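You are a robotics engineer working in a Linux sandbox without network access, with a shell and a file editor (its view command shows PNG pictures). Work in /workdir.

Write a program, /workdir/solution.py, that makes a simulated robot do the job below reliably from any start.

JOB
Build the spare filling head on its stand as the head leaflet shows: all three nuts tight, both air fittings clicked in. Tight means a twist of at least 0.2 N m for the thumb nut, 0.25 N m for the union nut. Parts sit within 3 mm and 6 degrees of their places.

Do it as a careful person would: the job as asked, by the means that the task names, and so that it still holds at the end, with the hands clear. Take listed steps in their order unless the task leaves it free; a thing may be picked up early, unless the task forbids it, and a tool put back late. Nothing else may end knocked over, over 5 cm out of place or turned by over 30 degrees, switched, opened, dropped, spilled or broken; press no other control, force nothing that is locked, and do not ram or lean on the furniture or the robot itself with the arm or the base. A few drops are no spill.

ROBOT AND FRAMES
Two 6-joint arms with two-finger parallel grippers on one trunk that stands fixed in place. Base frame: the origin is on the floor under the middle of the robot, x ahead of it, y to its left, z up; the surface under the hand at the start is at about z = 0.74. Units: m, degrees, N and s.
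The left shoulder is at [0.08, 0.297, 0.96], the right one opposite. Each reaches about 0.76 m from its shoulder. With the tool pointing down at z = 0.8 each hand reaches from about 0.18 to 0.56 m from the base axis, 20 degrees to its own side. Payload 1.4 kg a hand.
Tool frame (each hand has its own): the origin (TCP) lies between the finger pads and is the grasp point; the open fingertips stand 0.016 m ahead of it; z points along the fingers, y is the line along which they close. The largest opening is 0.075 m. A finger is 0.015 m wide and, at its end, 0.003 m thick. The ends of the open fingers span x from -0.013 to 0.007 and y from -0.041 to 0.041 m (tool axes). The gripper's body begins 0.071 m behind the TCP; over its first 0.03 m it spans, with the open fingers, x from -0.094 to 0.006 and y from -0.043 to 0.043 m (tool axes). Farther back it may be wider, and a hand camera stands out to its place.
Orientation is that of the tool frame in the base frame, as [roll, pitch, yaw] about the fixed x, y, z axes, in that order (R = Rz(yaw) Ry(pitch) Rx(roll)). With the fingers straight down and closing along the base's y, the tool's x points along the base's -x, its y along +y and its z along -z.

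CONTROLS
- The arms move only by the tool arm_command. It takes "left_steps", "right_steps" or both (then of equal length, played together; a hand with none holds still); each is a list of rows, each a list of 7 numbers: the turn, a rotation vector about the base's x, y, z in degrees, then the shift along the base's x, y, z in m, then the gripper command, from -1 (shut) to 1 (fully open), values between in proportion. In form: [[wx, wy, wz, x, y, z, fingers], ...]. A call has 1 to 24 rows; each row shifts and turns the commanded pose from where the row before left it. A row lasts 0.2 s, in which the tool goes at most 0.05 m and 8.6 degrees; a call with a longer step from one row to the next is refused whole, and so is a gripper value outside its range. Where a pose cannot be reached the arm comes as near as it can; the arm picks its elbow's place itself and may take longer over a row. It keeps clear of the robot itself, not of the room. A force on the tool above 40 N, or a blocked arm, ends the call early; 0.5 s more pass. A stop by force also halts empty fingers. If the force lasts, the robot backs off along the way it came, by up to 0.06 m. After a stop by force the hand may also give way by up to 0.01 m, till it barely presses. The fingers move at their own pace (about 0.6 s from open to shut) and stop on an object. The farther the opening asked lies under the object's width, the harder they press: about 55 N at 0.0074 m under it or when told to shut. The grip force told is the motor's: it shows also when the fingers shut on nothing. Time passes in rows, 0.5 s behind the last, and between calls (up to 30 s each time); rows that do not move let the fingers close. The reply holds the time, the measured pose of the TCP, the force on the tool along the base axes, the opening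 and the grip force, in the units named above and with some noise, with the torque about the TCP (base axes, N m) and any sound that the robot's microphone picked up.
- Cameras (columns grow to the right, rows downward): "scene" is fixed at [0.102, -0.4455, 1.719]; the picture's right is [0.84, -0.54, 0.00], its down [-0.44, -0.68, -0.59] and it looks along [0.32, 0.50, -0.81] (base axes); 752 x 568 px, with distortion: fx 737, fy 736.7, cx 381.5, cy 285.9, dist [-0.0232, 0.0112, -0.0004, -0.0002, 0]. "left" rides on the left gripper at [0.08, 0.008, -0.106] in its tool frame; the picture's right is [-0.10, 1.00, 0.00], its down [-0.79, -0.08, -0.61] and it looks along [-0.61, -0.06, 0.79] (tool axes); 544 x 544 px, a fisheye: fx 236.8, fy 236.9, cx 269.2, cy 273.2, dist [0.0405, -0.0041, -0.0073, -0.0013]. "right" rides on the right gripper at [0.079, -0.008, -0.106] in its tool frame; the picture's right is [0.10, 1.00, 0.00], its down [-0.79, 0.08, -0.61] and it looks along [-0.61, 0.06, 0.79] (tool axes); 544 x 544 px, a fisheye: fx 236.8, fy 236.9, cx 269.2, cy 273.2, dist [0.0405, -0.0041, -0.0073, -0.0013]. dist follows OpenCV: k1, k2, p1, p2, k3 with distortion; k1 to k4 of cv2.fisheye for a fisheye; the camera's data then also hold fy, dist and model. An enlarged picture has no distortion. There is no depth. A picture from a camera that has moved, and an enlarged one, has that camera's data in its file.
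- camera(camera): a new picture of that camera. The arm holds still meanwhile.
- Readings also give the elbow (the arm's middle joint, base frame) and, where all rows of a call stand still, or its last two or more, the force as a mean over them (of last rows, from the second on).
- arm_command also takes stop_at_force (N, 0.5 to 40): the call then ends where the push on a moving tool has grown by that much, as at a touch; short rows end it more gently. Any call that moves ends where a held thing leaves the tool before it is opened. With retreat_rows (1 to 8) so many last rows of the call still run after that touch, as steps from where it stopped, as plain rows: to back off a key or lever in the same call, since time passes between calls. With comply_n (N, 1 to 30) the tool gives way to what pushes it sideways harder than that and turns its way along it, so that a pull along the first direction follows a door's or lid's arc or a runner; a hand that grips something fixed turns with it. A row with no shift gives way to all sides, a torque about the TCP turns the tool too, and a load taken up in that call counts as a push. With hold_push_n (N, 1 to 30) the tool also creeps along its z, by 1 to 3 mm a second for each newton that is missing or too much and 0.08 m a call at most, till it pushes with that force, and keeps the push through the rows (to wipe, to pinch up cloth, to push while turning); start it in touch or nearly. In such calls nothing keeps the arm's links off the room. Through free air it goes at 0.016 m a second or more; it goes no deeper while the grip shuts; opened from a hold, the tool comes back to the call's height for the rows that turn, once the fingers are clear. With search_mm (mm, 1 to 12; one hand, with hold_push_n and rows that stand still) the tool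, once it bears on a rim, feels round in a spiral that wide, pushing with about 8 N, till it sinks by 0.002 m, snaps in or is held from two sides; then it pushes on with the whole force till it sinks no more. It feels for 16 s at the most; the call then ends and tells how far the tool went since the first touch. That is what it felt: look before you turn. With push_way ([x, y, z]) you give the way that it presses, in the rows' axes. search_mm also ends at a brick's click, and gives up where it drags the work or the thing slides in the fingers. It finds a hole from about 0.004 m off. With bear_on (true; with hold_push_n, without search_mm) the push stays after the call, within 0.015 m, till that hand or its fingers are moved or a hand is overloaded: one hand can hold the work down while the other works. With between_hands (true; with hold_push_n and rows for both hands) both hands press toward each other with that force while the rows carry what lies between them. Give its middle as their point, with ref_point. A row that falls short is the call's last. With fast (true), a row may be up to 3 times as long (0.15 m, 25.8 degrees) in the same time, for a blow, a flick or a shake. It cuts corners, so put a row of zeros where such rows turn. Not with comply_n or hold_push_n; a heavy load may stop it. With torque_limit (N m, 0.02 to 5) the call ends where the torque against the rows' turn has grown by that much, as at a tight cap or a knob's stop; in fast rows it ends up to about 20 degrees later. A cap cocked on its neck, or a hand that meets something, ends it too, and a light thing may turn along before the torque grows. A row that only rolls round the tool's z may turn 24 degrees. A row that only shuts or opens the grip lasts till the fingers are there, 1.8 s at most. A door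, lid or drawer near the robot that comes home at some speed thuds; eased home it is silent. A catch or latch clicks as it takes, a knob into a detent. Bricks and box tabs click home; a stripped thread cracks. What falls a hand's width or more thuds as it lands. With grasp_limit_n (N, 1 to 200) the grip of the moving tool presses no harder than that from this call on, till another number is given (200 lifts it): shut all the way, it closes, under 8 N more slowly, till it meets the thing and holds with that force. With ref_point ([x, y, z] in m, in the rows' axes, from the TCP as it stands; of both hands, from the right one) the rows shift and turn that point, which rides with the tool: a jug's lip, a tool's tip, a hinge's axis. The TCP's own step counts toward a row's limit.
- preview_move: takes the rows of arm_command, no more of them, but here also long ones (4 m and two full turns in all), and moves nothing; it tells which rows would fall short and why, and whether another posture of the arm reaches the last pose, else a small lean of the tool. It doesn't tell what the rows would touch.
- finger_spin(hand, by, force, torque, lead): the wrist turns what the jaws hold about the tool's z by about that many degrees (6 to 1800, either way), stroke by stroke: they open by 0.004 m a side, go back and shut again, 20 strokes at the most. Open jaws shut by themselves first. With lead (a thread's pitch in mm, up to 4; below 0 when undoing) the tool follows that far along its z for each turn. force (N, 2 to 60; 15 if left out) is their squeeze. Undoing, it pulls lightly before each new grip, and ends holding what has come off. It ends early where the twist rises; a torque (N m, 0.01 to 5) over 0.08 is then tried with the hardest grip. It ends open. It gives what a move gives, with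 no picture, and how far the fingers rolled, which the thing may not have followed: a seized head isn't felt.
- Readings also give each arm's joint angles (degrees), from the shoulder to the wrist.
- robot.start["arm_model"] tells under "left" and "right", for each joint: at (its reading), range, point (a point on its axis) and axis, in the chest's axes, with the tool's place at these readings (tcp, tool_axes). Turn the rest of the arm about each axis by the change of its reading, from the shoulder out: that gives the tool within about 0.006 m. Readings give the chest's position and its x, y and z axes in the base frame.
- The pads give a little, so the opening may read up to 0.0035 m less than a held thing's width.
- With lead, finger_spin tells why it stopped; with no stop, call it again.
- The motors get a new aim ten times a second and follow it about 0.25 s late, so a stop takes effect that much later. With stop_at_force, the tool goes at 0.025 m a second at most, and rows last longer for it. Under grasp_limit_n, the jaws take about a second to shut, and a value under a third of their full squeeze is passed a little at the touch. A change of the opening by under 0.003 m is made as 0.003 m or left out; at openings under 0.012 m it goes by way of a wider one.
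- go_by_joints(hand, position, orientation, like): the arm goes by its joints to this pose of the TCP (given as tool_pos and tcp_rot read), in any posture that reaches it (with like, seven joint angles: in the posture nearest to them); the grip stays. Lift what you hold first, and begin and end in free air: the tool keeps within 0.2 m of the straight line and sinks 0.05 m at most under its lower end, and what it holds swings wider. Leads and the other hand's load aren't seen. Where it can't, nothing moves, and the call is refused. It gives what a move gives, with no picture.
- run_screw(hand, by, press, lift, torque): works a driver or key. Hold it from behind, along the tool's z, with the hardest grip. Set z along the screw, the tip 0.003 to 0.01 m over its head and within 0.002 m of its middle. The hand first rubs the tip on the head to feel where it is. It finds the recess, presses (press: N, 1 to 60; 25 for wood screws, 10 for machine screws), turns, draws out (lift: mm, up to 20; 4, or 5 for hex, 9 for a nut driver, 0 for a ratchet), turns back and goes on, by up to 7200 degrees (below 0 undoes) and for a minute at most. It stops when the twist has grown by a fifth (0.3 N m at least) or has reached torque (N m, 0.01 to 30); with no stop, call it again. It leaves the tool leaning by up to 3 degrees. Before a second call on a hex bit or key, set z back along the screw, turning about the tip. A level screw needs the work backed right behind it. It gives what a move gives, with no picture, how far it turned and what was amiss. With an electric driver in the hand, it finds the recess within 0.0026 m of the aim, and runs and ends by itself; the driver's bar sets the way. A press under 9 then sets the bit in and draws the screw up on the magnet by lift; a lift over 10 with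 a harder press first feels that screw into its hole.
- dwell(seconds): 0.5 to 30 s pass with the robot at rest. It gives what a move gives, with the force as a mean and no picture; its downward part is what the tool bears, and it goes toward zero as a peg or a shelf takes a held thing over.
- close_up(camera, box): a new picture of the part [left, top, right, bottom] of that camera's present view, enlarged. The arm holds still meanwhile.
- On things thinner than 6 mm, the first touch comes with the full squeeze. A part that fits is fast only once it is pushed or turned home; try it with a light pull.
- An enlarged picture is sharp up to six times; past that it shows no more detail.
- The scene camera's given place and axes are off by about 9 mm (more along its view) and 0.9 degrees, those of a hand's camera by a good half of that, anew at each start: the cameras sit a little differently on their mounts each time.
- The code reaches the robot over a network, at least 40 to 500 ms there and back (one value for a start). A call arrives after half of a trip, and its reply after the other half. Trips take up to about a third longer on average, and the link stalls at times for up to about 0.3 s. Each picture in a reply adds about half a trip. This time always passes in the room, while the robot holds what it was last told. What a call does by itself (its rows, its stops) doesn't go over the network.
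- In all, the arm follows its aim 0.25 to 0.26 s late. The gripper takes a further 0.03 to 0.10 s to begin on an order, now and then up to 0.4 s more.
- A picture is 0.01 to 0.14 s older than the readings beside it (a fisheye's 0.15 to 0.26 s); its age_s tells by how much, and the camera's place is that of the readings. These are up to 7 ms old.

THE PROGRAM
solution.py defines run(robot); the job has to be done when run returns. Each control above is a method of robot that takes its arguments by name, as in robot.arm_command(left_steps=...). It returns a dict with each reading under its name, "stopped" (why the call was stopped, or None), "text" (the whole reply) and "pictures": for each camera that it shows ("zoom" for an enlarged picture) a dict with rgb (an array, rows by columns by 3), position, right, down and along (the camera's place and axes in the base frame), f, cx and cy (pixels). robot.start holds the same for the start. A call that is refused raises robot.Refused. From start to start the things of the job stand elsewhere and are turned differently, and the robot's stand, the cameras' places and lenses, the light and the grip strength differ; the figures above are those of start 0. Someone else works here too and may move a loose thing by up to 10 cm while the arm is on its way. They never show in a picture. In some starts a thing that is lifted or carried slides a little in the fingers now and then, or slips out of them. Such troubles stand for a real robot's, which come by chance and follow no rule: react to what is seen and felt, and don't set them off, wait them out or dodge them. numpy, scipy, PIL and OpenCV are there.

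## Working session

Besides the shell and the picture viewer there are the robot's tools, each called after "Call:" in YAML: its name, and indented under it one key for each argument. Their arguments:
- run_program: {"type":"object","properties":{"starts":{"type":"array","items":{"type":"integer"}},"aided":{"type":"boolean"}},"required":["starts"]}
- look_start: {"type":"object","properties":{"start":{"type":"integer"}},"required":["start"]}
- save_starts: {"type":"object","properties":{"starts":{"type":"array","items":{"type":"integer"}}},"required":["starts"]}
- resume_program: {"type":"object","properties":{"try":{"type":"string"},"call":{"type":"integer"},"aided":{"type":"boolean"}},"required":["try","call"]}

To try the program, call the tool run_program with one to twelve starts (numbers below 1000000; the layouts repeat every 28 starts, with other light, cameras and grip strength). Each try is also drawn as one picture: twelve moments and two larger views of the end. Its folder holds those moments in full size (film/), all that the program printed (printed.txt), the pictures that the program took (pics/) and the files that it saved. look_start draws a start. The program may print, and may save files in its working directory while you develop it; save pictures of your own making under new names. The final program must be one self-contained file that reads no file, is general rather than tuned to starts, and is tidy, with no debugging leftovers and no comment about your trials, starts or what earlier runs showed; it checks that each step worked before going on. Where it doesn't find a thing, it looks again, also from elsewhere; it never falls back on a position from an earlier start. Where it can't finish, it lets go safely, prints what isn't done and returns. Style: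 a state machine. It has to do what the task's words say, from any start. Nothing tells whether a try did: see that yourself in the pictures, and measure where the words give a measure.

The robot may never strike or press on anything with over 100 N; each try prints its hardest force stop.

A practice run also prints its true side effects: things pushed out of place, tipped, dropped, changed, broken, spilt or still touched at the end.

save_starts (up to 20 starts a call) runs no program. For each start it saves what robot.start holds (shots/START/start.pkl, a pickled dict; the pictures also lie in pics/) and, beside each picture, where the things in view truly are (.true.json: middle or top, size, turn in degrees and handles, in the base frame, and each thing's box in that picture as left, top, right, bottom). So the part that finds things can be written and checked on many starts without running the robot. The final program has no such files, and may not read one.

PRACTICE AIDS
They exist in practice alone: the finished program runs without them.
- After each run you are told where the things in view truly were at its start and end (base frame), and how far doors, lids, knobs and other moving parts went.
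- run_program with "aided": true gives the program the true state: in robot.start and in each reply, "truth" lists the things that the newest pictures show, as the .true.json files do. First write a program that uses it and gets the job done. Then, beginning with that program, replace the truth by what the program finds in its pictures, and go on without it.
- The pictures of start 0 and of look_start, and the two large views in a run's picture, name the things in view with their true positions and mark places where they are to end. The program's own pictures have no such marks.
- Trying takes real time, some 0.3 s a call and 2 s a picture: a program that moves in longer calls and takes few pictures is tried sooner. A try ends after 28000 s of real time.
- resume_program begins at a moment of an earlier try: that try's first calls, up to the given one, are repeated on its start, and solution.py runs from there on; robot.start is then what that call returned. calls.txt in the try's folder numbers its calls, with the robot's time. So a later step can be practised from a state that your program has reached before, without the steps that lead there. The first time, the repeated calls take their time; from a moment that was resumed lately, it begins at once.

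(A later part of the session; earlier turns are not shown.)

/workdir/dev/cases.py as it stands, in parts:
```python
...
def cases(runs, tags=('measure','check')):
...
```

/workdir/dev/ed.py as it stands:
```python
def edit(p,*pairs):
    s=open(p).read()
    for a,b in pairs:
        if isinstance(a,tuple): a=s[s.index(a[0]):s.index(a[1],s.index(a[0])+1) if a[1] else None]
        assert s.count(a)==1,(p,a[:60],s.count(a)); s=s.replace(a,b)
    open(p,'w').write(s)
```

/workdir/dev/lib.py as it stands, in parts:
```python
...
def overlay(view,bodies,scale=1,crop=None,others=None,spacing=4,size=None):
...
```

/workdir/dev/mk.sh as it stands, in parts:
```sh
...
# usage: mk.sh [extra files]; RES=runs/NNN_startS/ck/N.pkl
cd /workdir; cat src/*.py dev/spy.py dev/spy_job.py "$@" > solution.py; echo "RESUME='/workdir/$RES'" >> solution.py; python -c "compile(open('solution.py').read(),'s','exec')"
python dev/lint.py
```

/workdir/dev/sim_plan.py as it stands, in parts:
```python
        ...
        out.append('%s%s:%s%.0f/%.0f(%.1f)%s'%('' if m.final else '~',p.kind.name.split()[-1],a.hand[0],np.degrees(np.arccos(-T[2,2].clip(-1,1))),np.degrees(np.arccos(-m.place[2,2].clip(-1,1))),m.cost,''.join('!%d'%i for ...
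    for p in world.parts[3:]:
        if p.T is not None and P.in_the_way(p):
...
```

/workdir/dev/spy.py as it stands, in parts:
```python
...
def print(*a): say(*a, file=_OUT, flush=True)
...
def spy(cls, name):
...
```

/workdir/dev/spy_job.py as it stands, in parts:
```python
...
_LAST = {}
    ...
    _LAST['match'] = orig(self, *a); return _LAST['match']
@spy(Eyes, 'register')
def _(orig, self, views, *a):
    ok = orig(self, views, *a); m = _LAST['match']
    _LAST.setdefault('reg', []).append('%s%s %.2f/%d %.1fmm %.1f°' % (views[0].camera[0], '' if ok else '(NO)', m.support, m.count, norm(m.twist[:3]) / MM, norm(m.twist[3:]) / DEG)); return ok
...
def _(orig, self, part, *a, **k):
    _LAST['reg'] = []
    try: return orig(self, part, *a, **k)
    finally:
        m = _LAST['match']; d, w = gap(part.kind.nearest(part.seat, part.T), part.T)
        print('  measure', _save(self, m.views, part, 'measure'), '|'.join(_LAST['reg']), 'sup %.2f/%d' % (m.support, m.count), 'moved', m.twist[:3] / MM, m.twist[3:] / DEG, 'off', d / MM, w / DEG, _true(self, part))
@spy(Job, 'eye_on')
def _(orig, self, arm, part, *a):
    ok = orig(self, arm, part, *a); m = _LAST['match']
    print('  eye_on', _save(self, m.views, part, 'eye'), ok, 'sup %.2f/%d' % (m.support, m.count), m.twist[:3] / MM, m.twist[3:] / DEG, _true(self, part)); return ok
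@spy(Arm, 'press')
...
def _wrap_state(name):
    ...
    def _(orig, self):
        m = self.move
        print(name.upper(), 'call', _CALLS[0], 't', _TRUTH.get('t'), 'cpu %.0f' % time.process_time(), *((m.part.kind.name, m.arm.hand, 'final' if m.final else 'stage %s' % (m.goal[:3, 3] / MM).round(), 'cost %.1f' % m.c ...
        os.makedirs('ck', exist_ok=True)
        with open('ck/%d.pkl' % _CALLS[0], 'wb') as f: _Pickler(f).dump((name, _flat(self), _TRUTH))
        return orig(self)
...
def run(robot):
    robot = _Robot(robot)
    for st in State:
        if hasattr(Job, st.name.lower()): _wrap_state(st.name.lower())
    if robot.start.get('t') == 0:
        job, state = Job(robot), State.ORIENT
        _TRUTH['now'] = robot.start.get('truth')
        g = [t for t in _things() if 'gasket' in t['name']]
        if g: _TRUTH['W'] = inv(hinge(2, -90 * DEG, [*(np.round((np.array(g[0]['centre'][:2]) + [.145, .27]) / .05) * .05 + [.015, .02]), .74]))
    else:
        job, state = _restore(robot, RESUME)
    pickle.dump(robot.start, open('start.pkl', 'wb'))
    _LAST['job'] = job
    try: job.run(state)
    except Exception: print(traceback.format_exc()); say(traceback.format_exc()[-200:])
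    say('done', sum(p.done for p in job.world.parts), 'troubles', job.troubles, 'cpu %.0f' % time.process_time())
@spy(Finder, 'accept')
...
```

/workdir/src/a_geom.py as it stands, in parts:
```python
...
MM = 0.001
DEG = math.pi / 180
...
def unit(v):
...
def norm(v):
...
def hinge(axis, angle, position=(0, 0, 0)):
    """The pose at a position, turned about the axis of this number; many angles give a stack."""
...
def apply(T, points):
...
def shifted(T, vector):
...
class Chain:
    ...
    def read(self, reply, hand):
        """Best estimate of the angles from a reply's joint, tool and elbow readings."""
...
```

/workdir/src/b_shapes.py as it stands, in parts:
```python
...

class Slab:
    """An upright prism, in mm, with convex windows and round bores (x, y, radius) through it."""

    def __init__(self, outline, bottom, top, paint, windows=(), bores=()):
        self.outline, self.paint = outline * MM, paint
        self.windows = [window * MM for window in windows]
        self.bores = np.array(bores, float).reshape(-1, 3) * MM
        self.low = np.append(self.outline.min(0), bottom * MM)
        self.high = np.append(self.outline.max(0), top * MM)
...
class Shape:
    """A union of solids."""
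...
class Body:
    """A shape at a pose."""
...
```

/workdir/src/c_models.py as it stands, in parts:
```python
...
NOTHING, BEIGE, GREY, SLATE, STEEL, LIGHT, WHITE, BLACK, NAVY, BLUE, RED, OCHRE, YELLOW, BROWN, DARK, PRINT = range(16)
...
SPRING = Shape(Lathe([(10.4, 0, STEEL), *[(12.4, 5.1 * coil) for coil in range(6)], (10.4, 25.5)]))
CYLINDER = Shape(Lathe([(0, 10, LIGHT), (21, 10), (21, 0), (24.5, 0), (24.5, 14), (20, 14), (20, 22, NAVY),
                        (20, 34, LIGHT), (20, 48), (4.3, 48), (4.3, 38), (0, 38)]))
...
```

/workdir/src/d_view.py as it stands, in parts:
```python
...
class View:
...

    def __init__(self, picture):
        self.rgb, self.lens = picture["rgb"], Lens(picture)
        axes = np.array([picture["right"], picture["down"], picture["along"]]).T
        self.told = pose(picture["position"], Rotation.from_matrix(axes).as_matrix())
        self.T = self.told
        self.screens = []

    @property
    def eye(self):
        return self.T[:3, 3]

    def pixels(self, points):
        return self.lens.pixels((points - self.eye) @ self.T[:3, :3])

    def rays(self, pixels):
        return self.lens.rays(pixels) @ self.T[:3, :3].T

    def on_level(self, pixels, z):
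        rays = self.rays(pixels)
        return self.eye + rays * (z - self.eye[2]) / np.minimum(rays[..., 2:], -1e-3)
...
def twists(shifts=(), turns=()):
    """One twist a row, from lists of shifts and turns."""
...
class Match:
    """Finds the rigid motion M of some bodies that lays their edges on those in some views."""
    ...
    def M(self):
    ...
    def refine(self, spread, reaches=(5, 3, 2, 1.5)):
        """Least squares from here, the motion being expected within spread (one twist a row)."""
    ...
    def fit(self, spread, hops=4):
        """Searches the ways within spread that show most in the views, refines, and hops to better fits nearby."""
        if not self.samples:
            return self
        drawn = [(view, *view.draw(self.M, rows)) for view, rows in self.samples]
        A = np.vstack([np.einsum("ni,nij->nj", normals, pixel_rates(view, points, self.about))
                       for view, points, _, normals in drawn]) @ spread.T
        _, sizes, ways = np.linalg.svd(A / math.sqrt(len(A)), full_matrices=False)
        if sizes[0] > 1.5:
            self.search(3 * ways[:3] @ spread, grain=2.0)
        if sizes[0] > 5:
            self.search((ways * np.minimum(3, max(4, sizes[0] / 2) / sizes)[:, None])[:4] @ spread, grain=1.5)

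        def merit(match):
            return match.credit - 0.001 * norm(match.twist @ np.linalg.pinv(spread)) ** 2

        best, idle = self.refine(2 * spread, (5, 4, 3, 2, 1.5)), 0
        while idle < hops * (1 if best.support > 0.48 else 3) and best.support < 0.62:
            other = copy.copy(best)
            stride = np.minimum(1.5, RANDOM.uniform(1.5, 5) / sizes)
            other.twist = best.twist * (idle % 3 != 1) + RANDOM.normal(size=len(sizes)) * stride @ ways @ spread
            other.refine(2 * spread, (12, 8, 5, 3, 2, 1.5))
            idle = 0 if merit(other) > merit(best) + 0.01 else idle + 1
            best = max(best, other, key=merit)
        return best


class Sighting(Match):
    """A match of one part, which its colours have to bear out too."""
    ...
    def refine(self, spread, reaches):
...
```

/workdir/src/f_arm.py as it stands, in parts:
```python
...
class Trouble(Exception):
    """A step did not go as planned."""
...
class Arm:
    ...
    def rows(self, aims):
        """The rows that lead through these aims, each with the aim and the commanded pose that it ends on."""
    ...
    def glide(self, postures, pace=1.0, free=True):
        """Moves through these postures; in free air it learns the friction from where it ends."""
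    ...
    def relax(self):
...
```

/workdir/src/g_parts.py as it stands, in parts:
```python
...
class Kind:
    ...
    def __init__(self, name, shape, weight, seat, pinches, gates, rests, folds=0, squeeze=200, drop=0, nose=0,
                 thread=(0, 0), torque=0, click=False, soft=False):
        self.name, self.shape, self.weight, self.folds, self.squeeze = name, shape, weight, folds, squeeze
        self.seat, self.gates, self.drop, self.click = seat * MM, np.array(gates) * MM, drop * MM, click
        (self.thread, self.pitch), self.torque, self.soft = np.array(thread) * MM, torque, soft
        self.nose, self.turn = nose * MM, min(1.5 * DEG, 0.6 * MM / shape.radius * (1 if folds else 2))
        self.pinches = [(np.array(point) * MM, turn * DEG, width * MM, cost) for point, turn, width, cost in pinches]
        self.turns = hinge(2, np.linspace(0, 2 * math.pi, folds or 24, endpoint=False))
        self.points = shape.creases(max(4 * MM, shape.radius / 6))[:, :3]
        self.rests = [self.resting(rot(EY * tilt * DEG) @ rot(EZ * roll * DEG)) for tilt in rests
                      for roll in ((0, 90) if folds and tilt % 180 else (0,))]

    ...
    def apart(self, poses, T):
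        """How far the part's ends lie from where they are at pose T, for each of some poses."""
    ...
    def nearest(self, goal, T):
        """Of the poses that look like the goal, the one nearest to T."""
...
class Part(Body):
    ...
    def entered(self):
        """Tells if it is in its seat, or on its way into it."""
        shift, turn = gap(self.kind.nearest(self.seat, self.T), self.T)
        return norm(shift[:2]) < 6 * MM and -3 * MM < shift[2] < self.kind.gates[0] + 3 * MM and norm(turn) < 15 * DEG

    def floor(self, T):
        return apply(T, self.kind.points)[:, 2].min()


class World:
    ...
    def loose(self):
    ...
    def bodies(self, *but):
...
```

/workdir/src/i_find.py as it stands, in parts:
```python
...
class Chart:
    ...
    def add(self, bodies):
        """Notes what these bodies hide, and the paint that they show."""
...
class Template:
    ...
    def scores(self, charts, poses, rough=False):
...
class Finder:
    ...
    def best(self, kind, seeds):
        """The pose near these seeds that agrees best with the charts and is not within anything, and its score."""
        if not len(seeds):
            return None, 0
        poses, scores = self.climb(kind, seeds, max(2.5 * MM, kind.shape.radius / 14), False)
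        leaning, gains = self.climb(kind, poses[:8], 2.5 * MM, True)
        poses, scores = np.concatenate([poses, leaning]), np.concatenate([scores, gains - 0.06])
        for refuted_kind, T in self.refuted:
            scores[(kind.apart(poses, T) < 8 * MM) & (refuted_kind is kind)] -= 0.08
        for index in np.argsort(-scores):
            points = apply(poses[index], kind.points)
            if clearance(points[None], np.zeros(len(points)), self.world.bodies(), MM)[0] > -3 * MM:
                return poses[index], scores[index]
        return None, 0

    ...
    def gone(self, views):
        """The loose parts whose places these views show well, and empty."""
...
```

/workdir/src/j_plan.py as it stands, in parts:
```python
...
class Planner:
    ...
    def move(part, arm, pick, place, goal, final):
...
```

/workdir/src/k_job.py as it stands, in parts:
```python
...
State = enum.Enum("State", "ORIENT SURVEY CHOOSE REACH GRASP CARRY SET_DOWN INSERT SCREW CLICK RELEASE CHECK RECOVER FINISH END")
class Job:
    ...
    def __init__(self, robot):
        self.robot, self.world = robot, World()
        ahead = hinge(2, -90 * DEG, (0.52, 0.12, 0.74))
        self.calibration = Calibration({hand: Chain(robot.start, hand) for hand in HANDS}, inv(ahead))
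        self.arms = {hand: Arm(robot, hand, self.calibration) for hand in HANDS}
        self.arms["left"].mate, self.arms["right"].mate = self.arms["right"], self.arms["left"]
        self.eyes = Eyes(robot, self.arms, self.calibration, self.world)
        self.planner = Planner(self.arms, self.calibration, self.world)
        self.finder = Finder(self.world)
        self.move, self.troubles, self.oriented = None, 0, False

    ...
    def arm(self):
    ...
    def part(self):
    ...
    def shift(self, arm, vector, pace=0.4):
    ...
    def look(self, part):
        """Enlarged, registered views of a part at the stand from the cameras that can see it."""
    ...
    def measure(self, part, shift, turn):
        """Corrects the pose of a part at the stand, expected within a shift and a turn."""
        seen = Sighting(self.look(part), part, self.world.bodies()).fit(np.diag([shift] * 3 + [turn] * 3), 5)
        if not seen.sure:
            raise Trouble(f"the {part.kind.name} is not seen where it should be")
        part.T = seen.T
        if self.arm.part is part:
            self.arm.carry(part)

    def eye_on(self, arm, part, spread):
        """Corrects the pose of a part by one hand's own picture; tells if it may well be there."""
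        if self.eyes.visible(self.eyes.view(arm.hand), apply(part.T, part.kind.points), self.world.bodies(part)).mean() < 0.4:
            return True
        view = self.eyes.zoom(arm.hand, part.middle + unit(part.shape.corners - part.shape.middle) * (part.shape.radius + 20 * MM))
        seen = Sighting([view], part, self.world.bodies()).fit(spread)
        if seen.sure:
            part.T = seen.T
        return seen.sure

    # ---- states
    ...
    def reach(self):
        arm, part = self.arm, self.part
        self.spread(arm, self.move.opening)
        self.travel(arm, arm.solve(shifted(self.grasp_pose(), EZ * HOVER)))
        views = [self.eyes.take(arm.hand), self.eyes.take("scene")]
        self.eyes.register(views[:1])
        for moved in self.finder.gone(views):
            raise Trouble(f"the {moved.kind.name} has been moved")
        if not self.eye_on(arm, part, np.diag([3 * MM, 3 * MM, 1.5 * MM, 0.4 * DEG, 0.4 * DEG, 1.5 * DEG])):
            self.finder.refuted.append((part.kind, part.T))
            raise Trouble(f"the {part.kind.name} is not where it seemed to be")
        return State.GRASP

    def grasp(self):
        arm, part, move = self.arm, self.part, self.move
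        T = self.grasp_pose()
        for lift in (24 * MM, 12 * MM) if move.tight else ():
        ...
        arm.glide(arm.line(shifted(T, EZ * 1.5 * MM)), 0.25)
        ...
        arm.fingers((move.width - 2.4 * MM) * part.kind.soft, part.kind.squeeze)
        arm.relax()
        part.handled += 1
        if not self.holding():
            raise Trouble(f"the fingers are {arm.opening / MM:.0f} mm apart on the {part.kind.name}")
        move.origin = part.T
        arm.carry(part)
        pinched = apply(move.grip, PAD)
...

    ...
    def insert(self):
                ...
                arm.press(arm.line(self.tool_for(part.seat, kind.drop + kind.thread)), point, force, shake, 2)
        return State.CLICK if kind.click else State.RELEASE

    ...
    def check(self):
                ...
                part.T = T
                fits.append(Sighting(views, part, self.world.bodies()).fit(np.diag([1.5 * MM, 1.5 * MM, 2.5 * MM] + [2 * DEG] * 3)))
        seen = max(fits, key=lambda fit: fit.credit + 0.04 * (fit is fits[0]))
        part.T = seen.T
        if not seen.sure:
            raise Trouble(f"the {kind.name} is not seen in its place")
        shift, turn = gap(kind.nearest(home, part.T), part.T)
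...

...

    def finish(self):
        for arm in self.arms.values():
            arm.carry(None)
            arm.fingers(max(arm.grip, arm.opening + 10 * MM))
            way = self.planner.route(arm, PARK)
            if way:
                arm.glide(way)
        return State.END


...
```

View /workdir/dev/o.png

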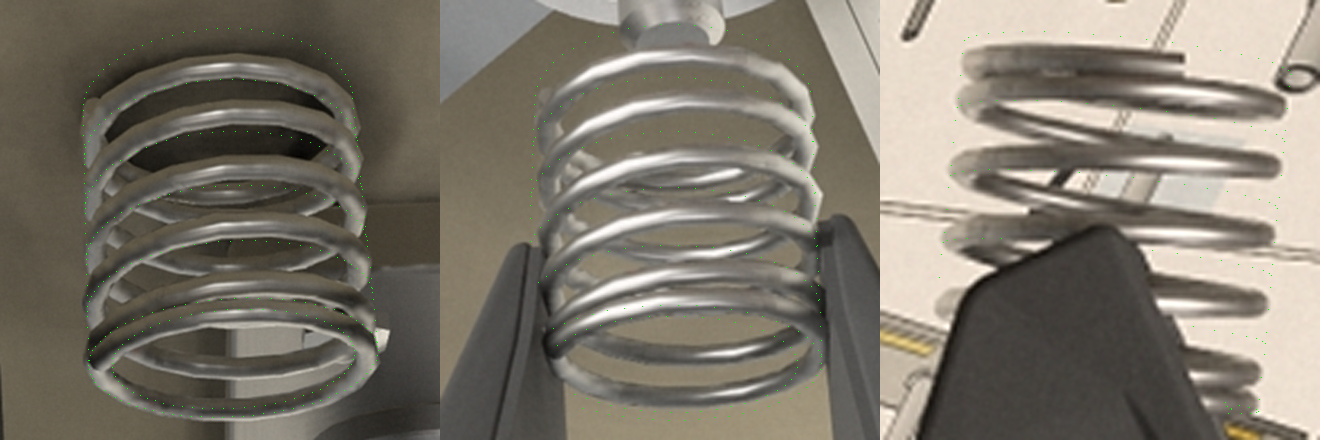

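```bash
cd /workdir; sed -n '/^class Shape/,/^class Body/p' src/b_shapes.py; python - <<'E'
exec(open('/workdir/dev/ed.py').read())
edit('src/b_shapes.py',('class Slab:','''class Coil(Lathe):
    """A wound wire, given by rows of (turns, height) in mm. What lies behind its core counts as hidden."""

    def __init__(self, radius, wire, rows, paint):
        core, top = radius - wire, rows[-1][1] - wire / 2
        super().__init__([(0, wire, paint), (core, wire), (core, top), (0, top)])
        self.radius, self.wire, self.rows = radius * MM, wire * MM, np.array(rows) * [2 * math.pi, MM]

    def creases(self, step):
        return []

    def outlines(self, eye, step):
        angles = np.arange(0, self.rows[-1, 0], step / self.radius)
        points = np.stack([self.radius * np.cos(angles), self.radius * np.sin(angles), np.interp(angles, *self.rows.T)], 1)
        along = unit(np.gradient(points, axis=0))
        aside = unit(np.cross(along, points - eye)) * self.wire / 2
        return [np.hstack([points + side * aside, along]) for side in (-1, 1)]


class Slab:'''))
E
cat > dev/t.py <<'E'
exec(open('/workdir/dev/cases.py').read())
C=[]
for r,k,tag,views,w,p,(e,tilt) in cases(['022_start0'],('measure','eye')):
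    if k in (12,13,14,16): C.append([views[:2],[b for b in w.bodies() if b is not p],shifted(p.T,e),shifted(p.T,e)])
def shape(x):
    R,w,N,a,z0,z1,H=x; return Shape(Coil(R,w,[(0,z0),(a,z1),(N-a,H-z1),(N,H-z0)],STEEL))
x=np.array([11.3,2,5.75,.75,1,2.3,25.6]); sp=np.diag([1.5*MM]*3+[2*DEG,2*DEG,15*DEG])
S=shape(x)
for c in C:
    ms=[Match(c[0],[Body(S,c[2]@hinge(2,a*DEG))],c[1]).fit(sp,2) for a in range(0,360,45)]
    print(np.array([m.support for m in ms])); m=max(ms,key=lambda m:m.support); c[2]=m.M@m.bodies[0].T
def ev(x):
    S=shape(x); ms=[Match(c[0],[Body(S,c[2])],c[1]).refine(2*sp,(8,5,3,2,1.5)) for c in C]
    return np.mean([m.support for m in ms]),[m.M@m.bodies[0].T for m in ms]
best,Ts=ev(x); rng=np.random.default_rng(0); t0=time.time()
while time.time()-t0<100:
    y=x+rng.normal(size=7)*[.08,.1,.15,.15,.3,.3,.2]*(rng.random(7)<.4); y[0]=12.4-y[1]/2; s,T=ev(y)
    if s>best:
        best,x,Ts=s,y,T
        for c,t in zip(C,T): c[2]=t
print(best,x)
for c in C: print((apply(c[2],[0,0,.0128])-apply(c[3],[0,0,.0128]))/MM)
ims=[overlay(v,[Body(shape(x),c[2])],crop=Body(SPRING,c[2]),size=440,others=c[1],spacing=4) for c in C[1:3] for v in c[0]]
cv2.imwrite('dev/o.png',np.hstack(ims)[...,::-1])
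E
python dev/t.py
```

```text
class Shape:
    """A union of solids."""

    def __init__(self, *solids):
        self.solids = solids
        self.low = np.min([solid.low for solid in solids], 0)
        self.high = np.max([solid.high for solid in solids], 0)
        self.middle, self.radius = (self.low + self.high) / 2, norm(self.high - self.low) / 2
        self.corners = np.array(list(itertools.product(*zip(self.low, self.high))))

    @functools.lru_cache(maxsize=200)
    def creases(self, step):
        return np.vstack([np.zeros((0, 6))] + [row for solid in self.solids for row in solid.creases(step)])

    def edges(self, eye, step):
        """Rows of a point and a direction along the creases and the outline seen from eye."""
        return np.vstack([self.creases(step)] + [row for solid in self.solids for row in solid.outlines(eye, step)])

    def cast(self, eye, rays):
        """For unit rays from eye: the distance to the surface, and its paint."""
        depth, paints = np.full(len(rays), np.inf), np.zeros(len(rays), int)
        for solid in self.solids:
            to = (solid.low + solid.high) / 2 - eye
            near = np.flatnonzero(to @ to - np.maximum(rays @ to, 0) ** 2 <= norm(solid.high - solid.low) ** 2 / 4)
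            if len(near):
                for t, met, paint in solid.hits(eye, rays[near] + 1e-12):
                    met = met & (t > 0) & (t < depth[near])
                    depth[near[met]], paints[near[met]] = t[met], paint
        return depth, paints

    def distance(self, points):
        return np.min([solid.distance(points) for solid in self.solids], 0)


class Body:
[0.49 0.65 0.57 0.47 0.5  0.49 0.54 0.56]
[0.67 0.71 0.64 0.5  0.51 0.57 0.6  0.63]
[0.46 0.45 0.5  0.51 0.38 0.43 0.39 0.44]
[0.49 0.49 0.44 0.46 0.43 0.44 0.46 0.47]
0.6288976669311523 [11.47  1.85  5.67  0.76  1.11  2.03 25.49]
[ 0.11  2.38 -0.12]
[-0.27  2.66  0.22]
[-0.44  0.52 -0.14]
[-0.17  0.09  0.03]
```

View /workdir/dev/o.png

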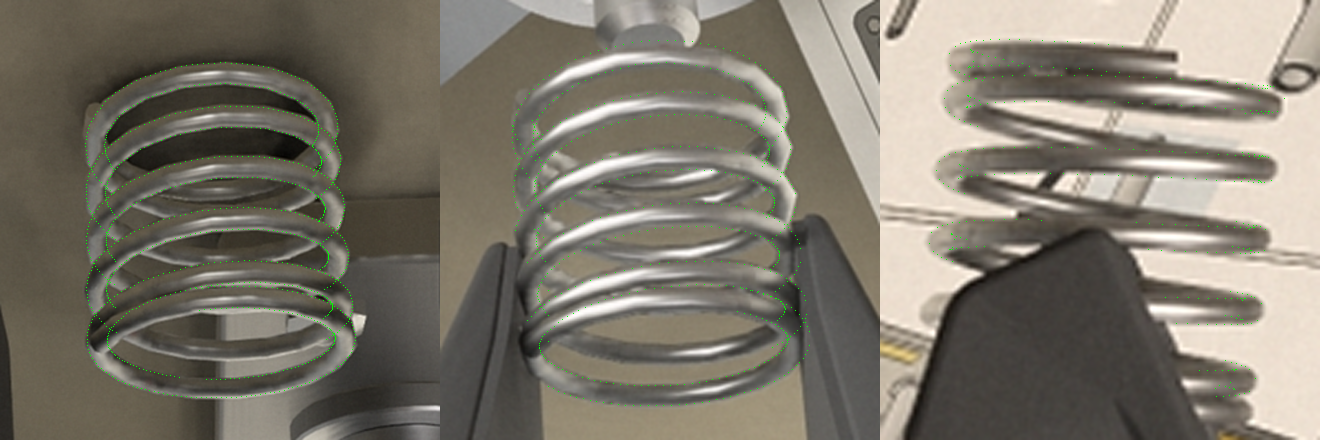

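```bash
cd /workdir; python - <<'E'
exec(open('/workdir/dev/ed.py').read())
edit('src/c_models.py',("CYLINDER = Shape(","SPRING_WIRE = Shape(Coil(11.5, 1.9, [(0, 1.1), (0.76, 2), (4.91, 23.5), (5.67, 24.4)], STEEL))\nCYLINDER = Shape("))
edit('src/g_parts.py',
("click=False, soft=False):","click=False, soft=False, coil=None):"),
("        self.nose, self.turn = nose * MM, min(","        self.nose, self.coil = nose * MM, coil\n        self.turn = min("),
('''    def floor(self, T):''','''    def sight(self, views, bodies, spread):
        """The best match of the part near its supposed pose; a coil is tried in several turns."""
        coil, others = self.kind.coil, [body for body in bodies if body is not self]
        guesses = [Body(coil, self.T @ turn) for turn in self.kind.turns[::3]] if coil else [self]
        if coil:
            spread = np.vstack([spread, twists(turns=[self.T[:3, 2] * 12 * DEG])])
        return max((Sighting(views, guess, others).fit(spread, 1 if coil else 5) for guess in guesses), key=lambda seen: seen.credit)

    def adopt(self, seen):
        """Takes the pose of a sighting if that is sure, and tells if it is."""
        if seen.credit > 0.39:
            self.T = self.kind.nearest(seen.T, self.T)
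        return seen.credit > 0.39

    def floor(self, T):'''))
edit('src/d_view.py',('''    @property
    def sure(self):
        return self.credit > 0.39

''',''),("        _, sizes, ways = np.linalg.svd(A / math.sqrt(len(A)), full_matrices=False)\n","        _, sizes, ways = (part[:6] for part in np.linalg.svd(A / math.sqrt(len(A)), full_matrices=False))\n"))
edit('src/k_job.py',
(('        seen = Sighting(self.look(part)','        if self.arm.part is part:'),
'''        if not part.adopt(part.sight(self.look(part), self.world.bodies(), np.diag([shift] * 3 + [turn] * 3))):
            raise Trouble(f"the {part.kind.name} is not seen where it should be")
'''),
('''        seen = Sighting([view], part, self.world.bodies()).fit(spread)
        if seen.sure:
            part.T = seen.T
        return seen.sure
''','''        return part.adopt(part.sight([view], self.world.bodies(), spread))
'''),
("fits.append(Sighting(views, part, self.world.bodies()).fit(np.diag([1.5 * MM, 1.5 * MM, 2.5 * MM] + [2 * DEG] * 3)))","fits.append(part.sight(views, self.world.bodies(), np.diag([1.5 * MM, 1.5 * MM, 2.5 * MM] + [2 * DEG] * 3)))"),
('''        seen = max(fits, key=lambda fit: fit.credit + 0.04 * (fit is fits[0]))
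        part.T = seen.T
        if not seen.sure:
''','''        if not part.adopt(max(fits, key=lambda fit: fit.credit + 0.04 * (fit is fits[0]))):
'''),
('''        for moved in self.finder.gone(views):
''','''        for moved in set(self.finder.gone(views)) - self.doubted:
            self.doubted.add(moved)
'''),
("self.move, self.troubles, self.oriented = None, 0, False","self.move, self.troubles, self.oriented, self.doubted = None, 0, False, set()"),
("        move.origin = part.T\n","        move.origin, self.doubted = part.T, set()\n"),
('''        return State.CLICK if kind.click''','''        arm.relax()
        if not part.entered:
            raise Trouble(f"the {kind.name} has missed its seat")
        return State.CLICK if kind.click'''),
('''                arm.glide(way)
        return State.END''','''                arm.glide(way)
        return State.END'''),
('''    def finish(self):
''','''    def finish(self):
        undone = [part.kind.name for part in self.world.parts if not part.done]
        print("Not done: " + ", ".join(undone) if undone else "The filling head is built.")
'''))
edit('src/g_parts.py',("norm(shift[:2]) < 6 * MM and -3 * MM < shift[2]","norm(shift[:2]) < 7 * MM and -8 * MM < shift[2]"))
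edit('src/i_find.py',('''        for index in np.argsort(-scores):
''','''        for twin in self.world.loose():
            scores[(kind.apart(poses, twin.T) < 8 * MM) & (twin.kind is kind)] = 0
        for index in np.argsort(-scores):
'''))
edit('dev/spy_job.py',
("""@spy(Eyes, 'register')""","""@spy(Part, 'adopt')
def _(orig, self, seen):
    _LAST['seen'] = seen; return orig(self, seen)
def _sup(m): return 'sup %.2f %.2f/%d' % (m.support, m.credit, m.count)
@spy(Eyes, 'register')"""),
("m = _LAST['match']; d, w","m = _LAST['seen']; d, w"),
("    ok = orig(self, arm, part, *a); m = _LAST['match']\n","    _LAST['seen'] = None; ok = orig(self, arm, part, *a); m = _LAST['seen']\n    if m is None: print('  eye_on blind'); return ok\n"),
("'|'.join(_LAST['reg']), 'sup %.2f/%d' % (m.support, m.count)","'|'.join(_LAST['reg']), _sup(m)"),
("ok, 'sup %.2f/%d' % (m.support, m.count)","ok, _sup(m)"),
("job.troubles, 'cpu %.0f' % time.process_time())","job.troubles, 'cpu %.0f' % time.process_time(), 'MB', __import__('resource').getrusage(0).ru_maxrss // 1024)"),
("'cost %.1f' % m.cost,","'cost %.1f' % m.cost + 'T' * int(m.tight),"))
edit('dev/exp2.py',("m = _LAST['match']","m = _LAST['seen']"),("'sup %.2f/%d' % (m.support, m.count)","_sup(m)"))
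E
dev/mk.sh dev/exp2.py; sed -i 's/for p in world.parts\[3:\]:/for p in world.parts[4:]:/' dev/sim_plan.py; dev/par.sh dev/sim_plan.py 0 1 7 11 16 18 | cut -c1-420; cat > dev/t.py <<'E'
exec(open('/workdir/dev/cases.py').read())
for r,k,tag,views,w,p,(e,tilt) in cases(['022_start0'],('measure','eye')):
    if k in (12,13,14,15,16):
        T=shifted(p.T,e); t0=time.time(); s=p.sight(views,w.bodies(),np.diag([3*MM]*3+[2*DEG]*3)); p.adopt(s); print(k,s.support,s.credit,(p.middle-apply(T,p.shape.middle))/MM,time.time()-t0)
E
python dev/t.py
```

```text
0 buffer:l20/20(0.3) buffer:l40/40(1.8) dish:r30/30(1.7) plate:l20/20(1.0) nut:l20/20(0.1) nut:l30/30(0.2) body:r40/40(0.4) liner:l30/30(0.6) stem:l30/30(1.1) gasket:l30/30(0.2) spring:r40/40(0.5) cylinder:r40/40(0.4) nut:r40/40(0.4) eye:l20/20(0.2) gripper:l20/20(0.5) fitting:l41/50(2.9) 16s
7 ~nut:l30/30(0.2) buffer:l20/20(0.3) buffer:r20/20(0.3) dish:r20/20(1.2) plate:r30/30(1.2) nut:l35/35(0.4) nut:r20/20(0.1) body:r30/30(0.3) liner:l30/30(0.6) stem:l30/30(1.2) gasket:r20/20(0.0) spring:r35/35(0.5) cylinder:r30/30(0.1) nut:l20/20(0.0) eye:r40/40(0.6) gripper:l20/20(0.6) ~fitting:l10/10(7.2) fitting:l20/20(0.2) 31s
16 ~liner:l30/30(1.1) buffer:l45/45(0.9) buffer:r30/30(0.4) dish:r35/35(2.4) ~plate:r10/10(2.8) plate:l30/30(1.0) nut:l30/30(0.2) nut:r30/30(0.1) body:r40/40(0.5) liner:l40/40(0.9) stem:l40/40(1.3) gasket:r40/40(0.4) spring:l35/35(0.3) cylinder:r40/40(0.4) nut:r45/45(0.6) ~eye:l3/3(3.4) eye:r33/60(2.3) gripper:l35/35(0.7) fitting:l36/55(2.3) 17s
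1 ~nut:l20/20(0.2) ~fitting:l49/49(6.6) buffer:l10/10(0.9) buffer:l20/20(1.3) dish:r35/35(1.6) plate:l10/10(0.9) nut:l20/20(0.1) nut:l20/20(0.1) body:l30/30(0.1) liner:l20/20(0.5) stem:l20/20(1.0) gasket:l20/20(0.1) spring:l20/20(0.1) cylinder:l30/30(0.1) nut:r35/35(0.2) eye:l10/10(0.4) gripper:l20/20(0.7) fitting:r36/55(2.2) 24s
11 ~fitting:l51/40(3.5) buffer:l20/20(0.3) buffer:l20/20(0.3) ~dish:r30/30(1.5) dish:l20/20(1.0) plate:l20/20(0.8) nut:l20/20(0.1) nut:l30/30(0.1) body:r50/50(2.0) ~liner:l50/40(5.9)!1 liner:l30/30(0.6) stem:l30/30(1.0) gasket:l20/20(0.1) spring:l35/35(0.6) cylinder:r45/45(0.6) nut:l30/30(0.1) eye:l20/20(0.3) gripper:l20/20(1.1) fitting:l20/20(0.2) 23s
18 ~nut:r17/20(0.5) buffer:l20/20(0.3) buffer:l20/20(0.3) dish:r10/10(1.4) plate:l20/20(2.3) nut:l20/20(0.3) nut:r20/20(0.1) body:r30/30(0.1) liner:l23/35(1.8) stem:l30/30(1.0) gasket:r20/20(0.0) spring:r30/30(0.2) cylinder:r30/30(0.1) nut:l20/20(0.0) eye:l30/30(0.9) gripper:l20/20(0.7) ~fitting:l39/39(3.8) fitting:r36/55(2.0) 22s
12 0.612289309501648 0.7975656974269617 [ 0.14  4.55 -3.1 ] 0.19927597045898438
13 0.6184073090553284 0.7816070146448031 [-0.37  3.54 -1.47] 0.1606292724609375
14 0.45249122381210327 0.5584216384073072 [-2.06  1.75 -1.95] 0.678499698638916
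15 0.48143646121025085 0.5872033590541594 [-1.66  0.75 -1.46] 0.7228162288665771
16 0.4865195155143738 0.5775633629812232 [-0.05 -0.21 -2.31] 0.7147941589355469
```

```bash
cd /workdir; cat > dev/t.py <<'E'
exec(open('/workdir/dev/cases.py').read())
for r,k,tag,views,w,p,(e,tilt) in cases(['022_start0'],('measure','eye')):
    if k in (12,13,14,15,16):
        T=shifted(p.T,e); others=w.bodies(p); sp=np.diag([2.5*MM]*3+[2*DEG]*2+[12*DEG])
        for name,T0,hops in (('truth',T,2),('est',p.T,6)):
            t0=time.time(); S=[Sighting(views,Body(SPRING_WIRE,T0@t),others).fit(sp*(.4 if name=='truth' else 1),hops) for t in p.kind.turns[::3]]
            s=max(S,key=lambda s:s.credit); print(k,name,np.array([x.support for x in S]),(apply(s.T,p.shape.middle)-apply(T,p.shape.middle))/MM,'%.1f'%(time.time()-t0))
E
python dev/t.py
```

```text
12 truth [0.63 0.69 0.66 0.46 0.49 0.53 0.58 0.59] [ 0.1   2.64 -0.29] 1.2
12 est [0.62 0.68 0.62 0.5  0.52 0.6  0.64 0.59] [ 0.09  2.71 -0.37] 2.0
13 truth [0.69 0.76 0.68 0.49 0.63 0.63 0.6  0.64] [-0.28  2.91  0.13] 0.7
13 est [0.64 0.76 0.63 0.64 0.64 0.63 0.61 0.64] [-0.3   3.02  0.04] 1.1
14 truth [0.51 0.52 0.44 0.42 0.43 0.41 0.43 0.48] [-0.9  -0.48  0.35] 2.7
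14 est [0.5  0.44 0.54 0.48 0.43 0.4  0.41 0.47] [-0.74  0.61  0.29] 8.2
15 truth [0.54 0.53 0.54 0.42 0.42 0.39 0.42 0.51] [-0.21  0.23 -0.36] 2.3
15 est [0.56 0.55 0.53 0.49 0.43 0.41 0.48 0.48] [-0.2   0.26 -0.39] 5.6
16 truth [0.53 0.51 0.5  0.44 0.41 0.41 0.44 0.51] [-0.15 -0.06  0.08] 2.1
16 est [0.52 0.53 0.5  0.47 0.44 0.4  0.46 0.48] [-0.1   0.22  0.12] 5.9
```

```bash
cd /workdir; ls; wc -l src/*.py dev/*.py; cat src/g_parts.py
```

```text
dev
pics
runs
shots
solution.py
src
start0
   200 src/a_geom.py
   301 src/b_shapes.py
    78 src/c_models.py
    73 src/c_robot.py
   325 src/d_view.py
    91 src/e_calib.py
   211 src/f_arm.py
   167 src/g_parts.py
   110 src/h_sight.py
   234 src/i_find.py
   257 src/j_plan.py
   447 src/k_job.py
    19 dev/an_arm.py
    54 dev/ba.py
    17 dev/cases.py
    18 dev/det0.py
     6 dev/ed.py
    13 dev/exp1.py
     8 dev/exp2.py
     7 dev/exp3.py
    44 dev/exp_head.py
    11 dev/exp_survey.py
    17 dev/fake.py
    51 dev/fit_all.py
    14 dev/fit_board.py
    59 dev/fit_fing.py
    43 dev/fit_parts.py
    23 dev/fit_parts0.py
    29 dev/fit_stand.py
    26 dev/fit_stand2.py
    27 dev/kin0.py
    17 dev/lay.py
    21 dev/leaf.py
    50 dev/lib.py
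    22 dev/lint.py
    26 dev/paints.py
    26 dev/plot.py
    15 dev/show_found.py
    22 dev/sim_plan.py
    37 dev/spy.py
   130 dev/spy_job.py
    11 dev/sv.py
     7 dev/t.py
  3364 total


# --------------------------------------------------------------------------
# The job: what goes where, in the leaflet's order
# --------------------------------------------------------------------------

class Kind:
    """A kind of part. Lengths are given in mm, angles in degrees.

    seat: height of its foot once it is fitted. pinches: where the fingertips
    go, as a point, the turn of the hand, the width and a cost. gates: heights over the
    seat at which it enters a close fit. rests: the tilts at which it can lie.
    folds: how many turns about its axis look alike (0: all). drop: how far
    over the seat the fingers have to let go.
    """
    TILTS = np.array([*range(-130, 141, 10), 35, 45, 55]) * DEG

    def __init__(self, name, shape, weight, seat, pinches, gates, rests, folds=0, squeeze=200, drop=0, nose=0,
                 thread=(0, 0), torque=0, click=False, soft=False, coil=None):
        self.name, self.shape, self.weight, self.folds, self.squeeze = name, shape, weight, folds, squeeze
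        self.seat, self.gates, self.drop, self.click = seat * MM, np.array(gates) * MM, drop * MM, click
        (self.thread, self.pitch), self.torque, self.soft = np.array(thread) * MM, torque, soft
        self.nose, self.coil = nose * MM, coil
        self.turn = min(1.5 * DEG, 0.6 * MM / shape.radius * (1 if folds else 2))
        self.pinches = [(np.array(point) * MM, turn * DEG, width * MM, cost) for point, turn, width, cost in pinches]
        self.turns = hinge(2, np.linspace(0, 2 * math.pi, folds or 24, endpoint=False))
        self.points = shape.creases(max(4 * MM, shape.radius / 6))[:, :3]
        self.rests = [self.resting(rot(EY * tilt * DEG) @ rot(EZ * roll * DEG)) for tilt in rests
                      for roll in ((0, 90) if folds and tilt % 180 else (0,))]

    def resting(self, rotation):
        """The pose with this rotation on the table, its middle over the origin."""
        middle = rotation @ self.shape.middle
        return pose((-middle[0], -middle[1], -(self.points @ rotation[2]).min()), rotation)

    def grips(self):
        """Poses of the tool in the part's axes, with the width held and a cost."""
        found = []
        for (point, turn, width, cost), tilt in itertools.product(self.pinches, self.TILTS):
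            rise = (6 * abs(math.sin(tilt)) + 4.5 * max(math.cos(tilt), 0)) * MM
            T = pose(point + EZ * rise, leaning(turn, tilt)) @ pose(-PAD + EZ * 2 * MM * (width > 35 * MM and tilt > 1))
            fingers = both_fingers(width + 6 * MM)
            if self.shape.distance(apply(T, np.vstack([fingers, HAND_BALLS])[:, :3])).min() > 1.5 * MM:
                found.append((T, width, cost))
        return [np.array(column) for column in zip(*found)]

    def apart(self, poses, T):
        """How far the part's ends lie from where they are at pose T, for each of some poses."""
        ends = self.shape.corners[[0, -1]] * (1 if self.folds else EZ)
        return np.linalg.norm(apply_each(poses, ends) - apply(T, ends), axis=2).max(1)

    def nearest(self, goal, T):
        """Of the poses that look like the goal, the one nearest to T."""
        if not self.folds:
            return pose(goal[:3, 3], rot(swing(T[:3, 2], goal[:3, 2])) @ T[:3, :3])
        return max(goal @ self.turns, key=lambda option: option[:3, 0] @ T[:3, 0])


def around(height, width, turns=(0,), at=(0, 0), cost=0):
    return [((*at, height), turn, width, cost) for turn in turns]


def fitting_pinches(width):
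    return around(16, width) + around(10, width + 1.4, cost=2) + around(23.5, width, cost=2)


BUFFERS = Kind("buffer", BUFFER, 0.05, 78, around(2.5, 22), [36], [0, 90], squeeze=11)
THUMB_NUTS = Kind("thumb nut", THUMB_NUT, 0.55, 100, around(8.5, 26), [14], [0, 54, 90, 180], thread=(7, 1.25), torque=0.2)
STEPS = [
    (BUFFERS, -POST_X, None),
    (BUFFERS, POST_X, None),
    (Kind("drip dish", DISH, 0.2, 8, around(8, 1.8, (90, 270), (39.1, 0)) + around(8, 1.8, (0, 180), (0, 26.1)),
          [5], [0, 180], folds=2), VALVE_X, None),
    (Kind("carrier plate", PLATE, 3.2, 90, around(1, 31, (90, 270), (-4, 0)) + around(1, 60, (0, 180), (-4, 0)),
          [24], [0], folds=1), 0, None),
    (THUMB_NUTS, -POST_X, None),
    (THUMB_NUTS, POST_X, None),
    (Kind("valve body", VALVE_BODY, 3.5, 45.3, around(66, 49, range(0, 180, 15)), [54.5, 6.7], [0, 90, 180], folds=2),
     VALVE_X, PLATE),
    (Kind("nozzle liner", LINER, 1.1, 33, around(92, 41), [74.5], [0, 58, 70, 82, 90, 180], drop=2, nose=16), VALVE_X, VALVE_BODY),
    (Kind("valve stem", STEM, 1.0, 54.5, around(86, 10), [25], [0, 83], nose=30), VALVE_X, LINER),
    (Kind("valve gasket", GASKET, 0.03, 124, around(-1.5, 49), [12], [0], drop=6, soft=True), VALVE_X, LINER),
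    (Kind("valve spring", SPRING, 0.05, 114.1, around(16, 25), [22], [0, 90], drop=14), VALVE_X, LINER),
    (Kind("air cylinder", CYLINDER, 1.5, 129, around(33, 40), [7], [0, 97, 180]), VALVE_X, LINER),
    (Kind("union nut", UNION_NUT, 2.0, 113.6, around(18, 58.5), [33.4], [0, 90, 180], nose=30, thread=(4.5, 1.5), torque=0.25), VALVE_X, CYLINDER),
    (Kind("photo eye", PHOTO_EYE, 0.2, 80, around(30, 14.7), [20], [0, 93]), EYE_X, PLATE),
    (Kind("cap gripper", CAP_GRIPPER, 1.4, 41.7, around(67, 31.8, [90]) + around(67, 27.8), [58.3, 36.3], [0, 85, 180],
          folds=2), WINDOW_X, PLATE),
    (Kind("black air fitting", BLACK_FITTING, 0.05, 112.8, fitting_pinches(12.6), [9], [91, 0, 180], click=True),
     WINDOW_X, CAP_GRIPPER),
    (Kind("blue air fitting", BLUE_FITTING, 0.05, 168.3, fitting_pinches(14.6), [9], [91, 0, 180], click=True),
     VALVE_X, CYLINDER),
]


class Part(Body):
    """A part of the job, to be fitted into its host. Its pose T is None while its place is unknown."""

    def __init__(self, kind, x, host):
        super().__init__(kind.shape, None)
        self.kind, self.host, self.drawn = kind, host, pose((x * MM, 0, kind.seat))
        self.seated, self.firm, self.done, self.handled = False, not (kind.thread or kind.click), False, 0

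    @property
    def seat(self):
        """Its place as drawn, shifted by the play that its host has taken up."""
        if self.host is None or not self.host.seated:
            return self.drawn
        mouth = np.append(self.drawn[:2, 3], self.host.kind.seat + self.host.shape.high[2])
        play = apply(self.host.T @ inv(self.host.kind.nearest(self.host.drawn, self.host.T)), mouth) - mouth
        return shifted(self.drawn, np.clip(play, -1.5 * MM, 1.5 * MM) * [1, 1, 0])

    @property
    def entered(self):
        """Tells if it is in its seat, or on its way into it."""
        shift, turn = gap(self.kind.nearest(self.seat, self.T), self.T)
        return norm(shift[:2]) < 7 * MM and -8 * MM < shift[2] < self.kind.gates[0] + 3 * MM and norm(turn) < 15 * DEG

    def sight(self, views, bodies, spread):
        """The best match of the part near its supposed pose; a coil is tried in several turns."""
        coil, others = self.kind.coil, [body for body in bodies if body is not self]
        guesses = [Body(coil, self.T @ turn) for turn in self.kind.turns[::3]] if coil else [self]
        if coil:
            spread = np.vstack([spread, twists(turns=[self.T[:3, 2] * 12 * DEG])])
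        return max((Sighting(views, guess, others).fit(spread, 1 if coil else 5) for guess in guesses), key=lambda seen: seen.credit)

    def adopt(self, seen):
        """Takes the pose of a sighting if that is sure, and tells if it is."""
        if seen.credit > 0.39:
            self.T = self.kind.nearest(seen.T, self.T)
        return seen.credit > 0.39

    def floor(self, T):
        return apply(T, self.kind.points)[:, 2].min()


class World:
    """All that is known to be on and around the bench."""
    AREA = np.array([[-428, -270], [550, 320]]) * MM

    def __init__(self):
        self.table, self.stand = Body(TABLE, pose()), Body(STAND, pose())
        self.posts = [Body(POST, pose(EX * x * MM)) for x in (-POST_X, POST_X)]
        self.holder, self.rest = Body(HOLDER, pose((-0.26, -0.05, 0))), Body(REST, pose((0.29, -0.16, 0)))
        self.bench = [self.stand, *self.posts, self.holder, self.rest, self.table]
        self.surroundings, self.leaflet = Body(SURROUNDINGS, pose()), Body(LEAFLET, pose(EY * 0.1))
        self.parts = []
        for kind, x, host in STEPS:
            self.parts.append(Part(kind, x, next((part for part in self.parts if part.shape is host), None)))

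    def fixed(self, but=None):
        return self.bench + [part for part in self.parts if part.seated and part is not but]

    def loose(self):
        return [part for part in self.parts if part.T is not None and not part.seated]

    def bodies(self, *but):
        return [*self.bench, self.leaflet] + [part for part in self.parts if part.T is not None and part not in but]

    def before(self, part):
        """The bench as it will be when it is this part's turn, without the loose parts."""
        return [*self.bench, self.leaflet] + [Body(p.shape, p.drawn) for p in self.parts[:self.parts.index(part)]]

    def grid(self, step):
        xs, ys = (np.arange(low + step / 2, high, step) for low, high in self.AREA.T)
        return np.stack([*np.meshgrid(xs, ys), np.zeros((len(ys), len(xs)))], -1)
```

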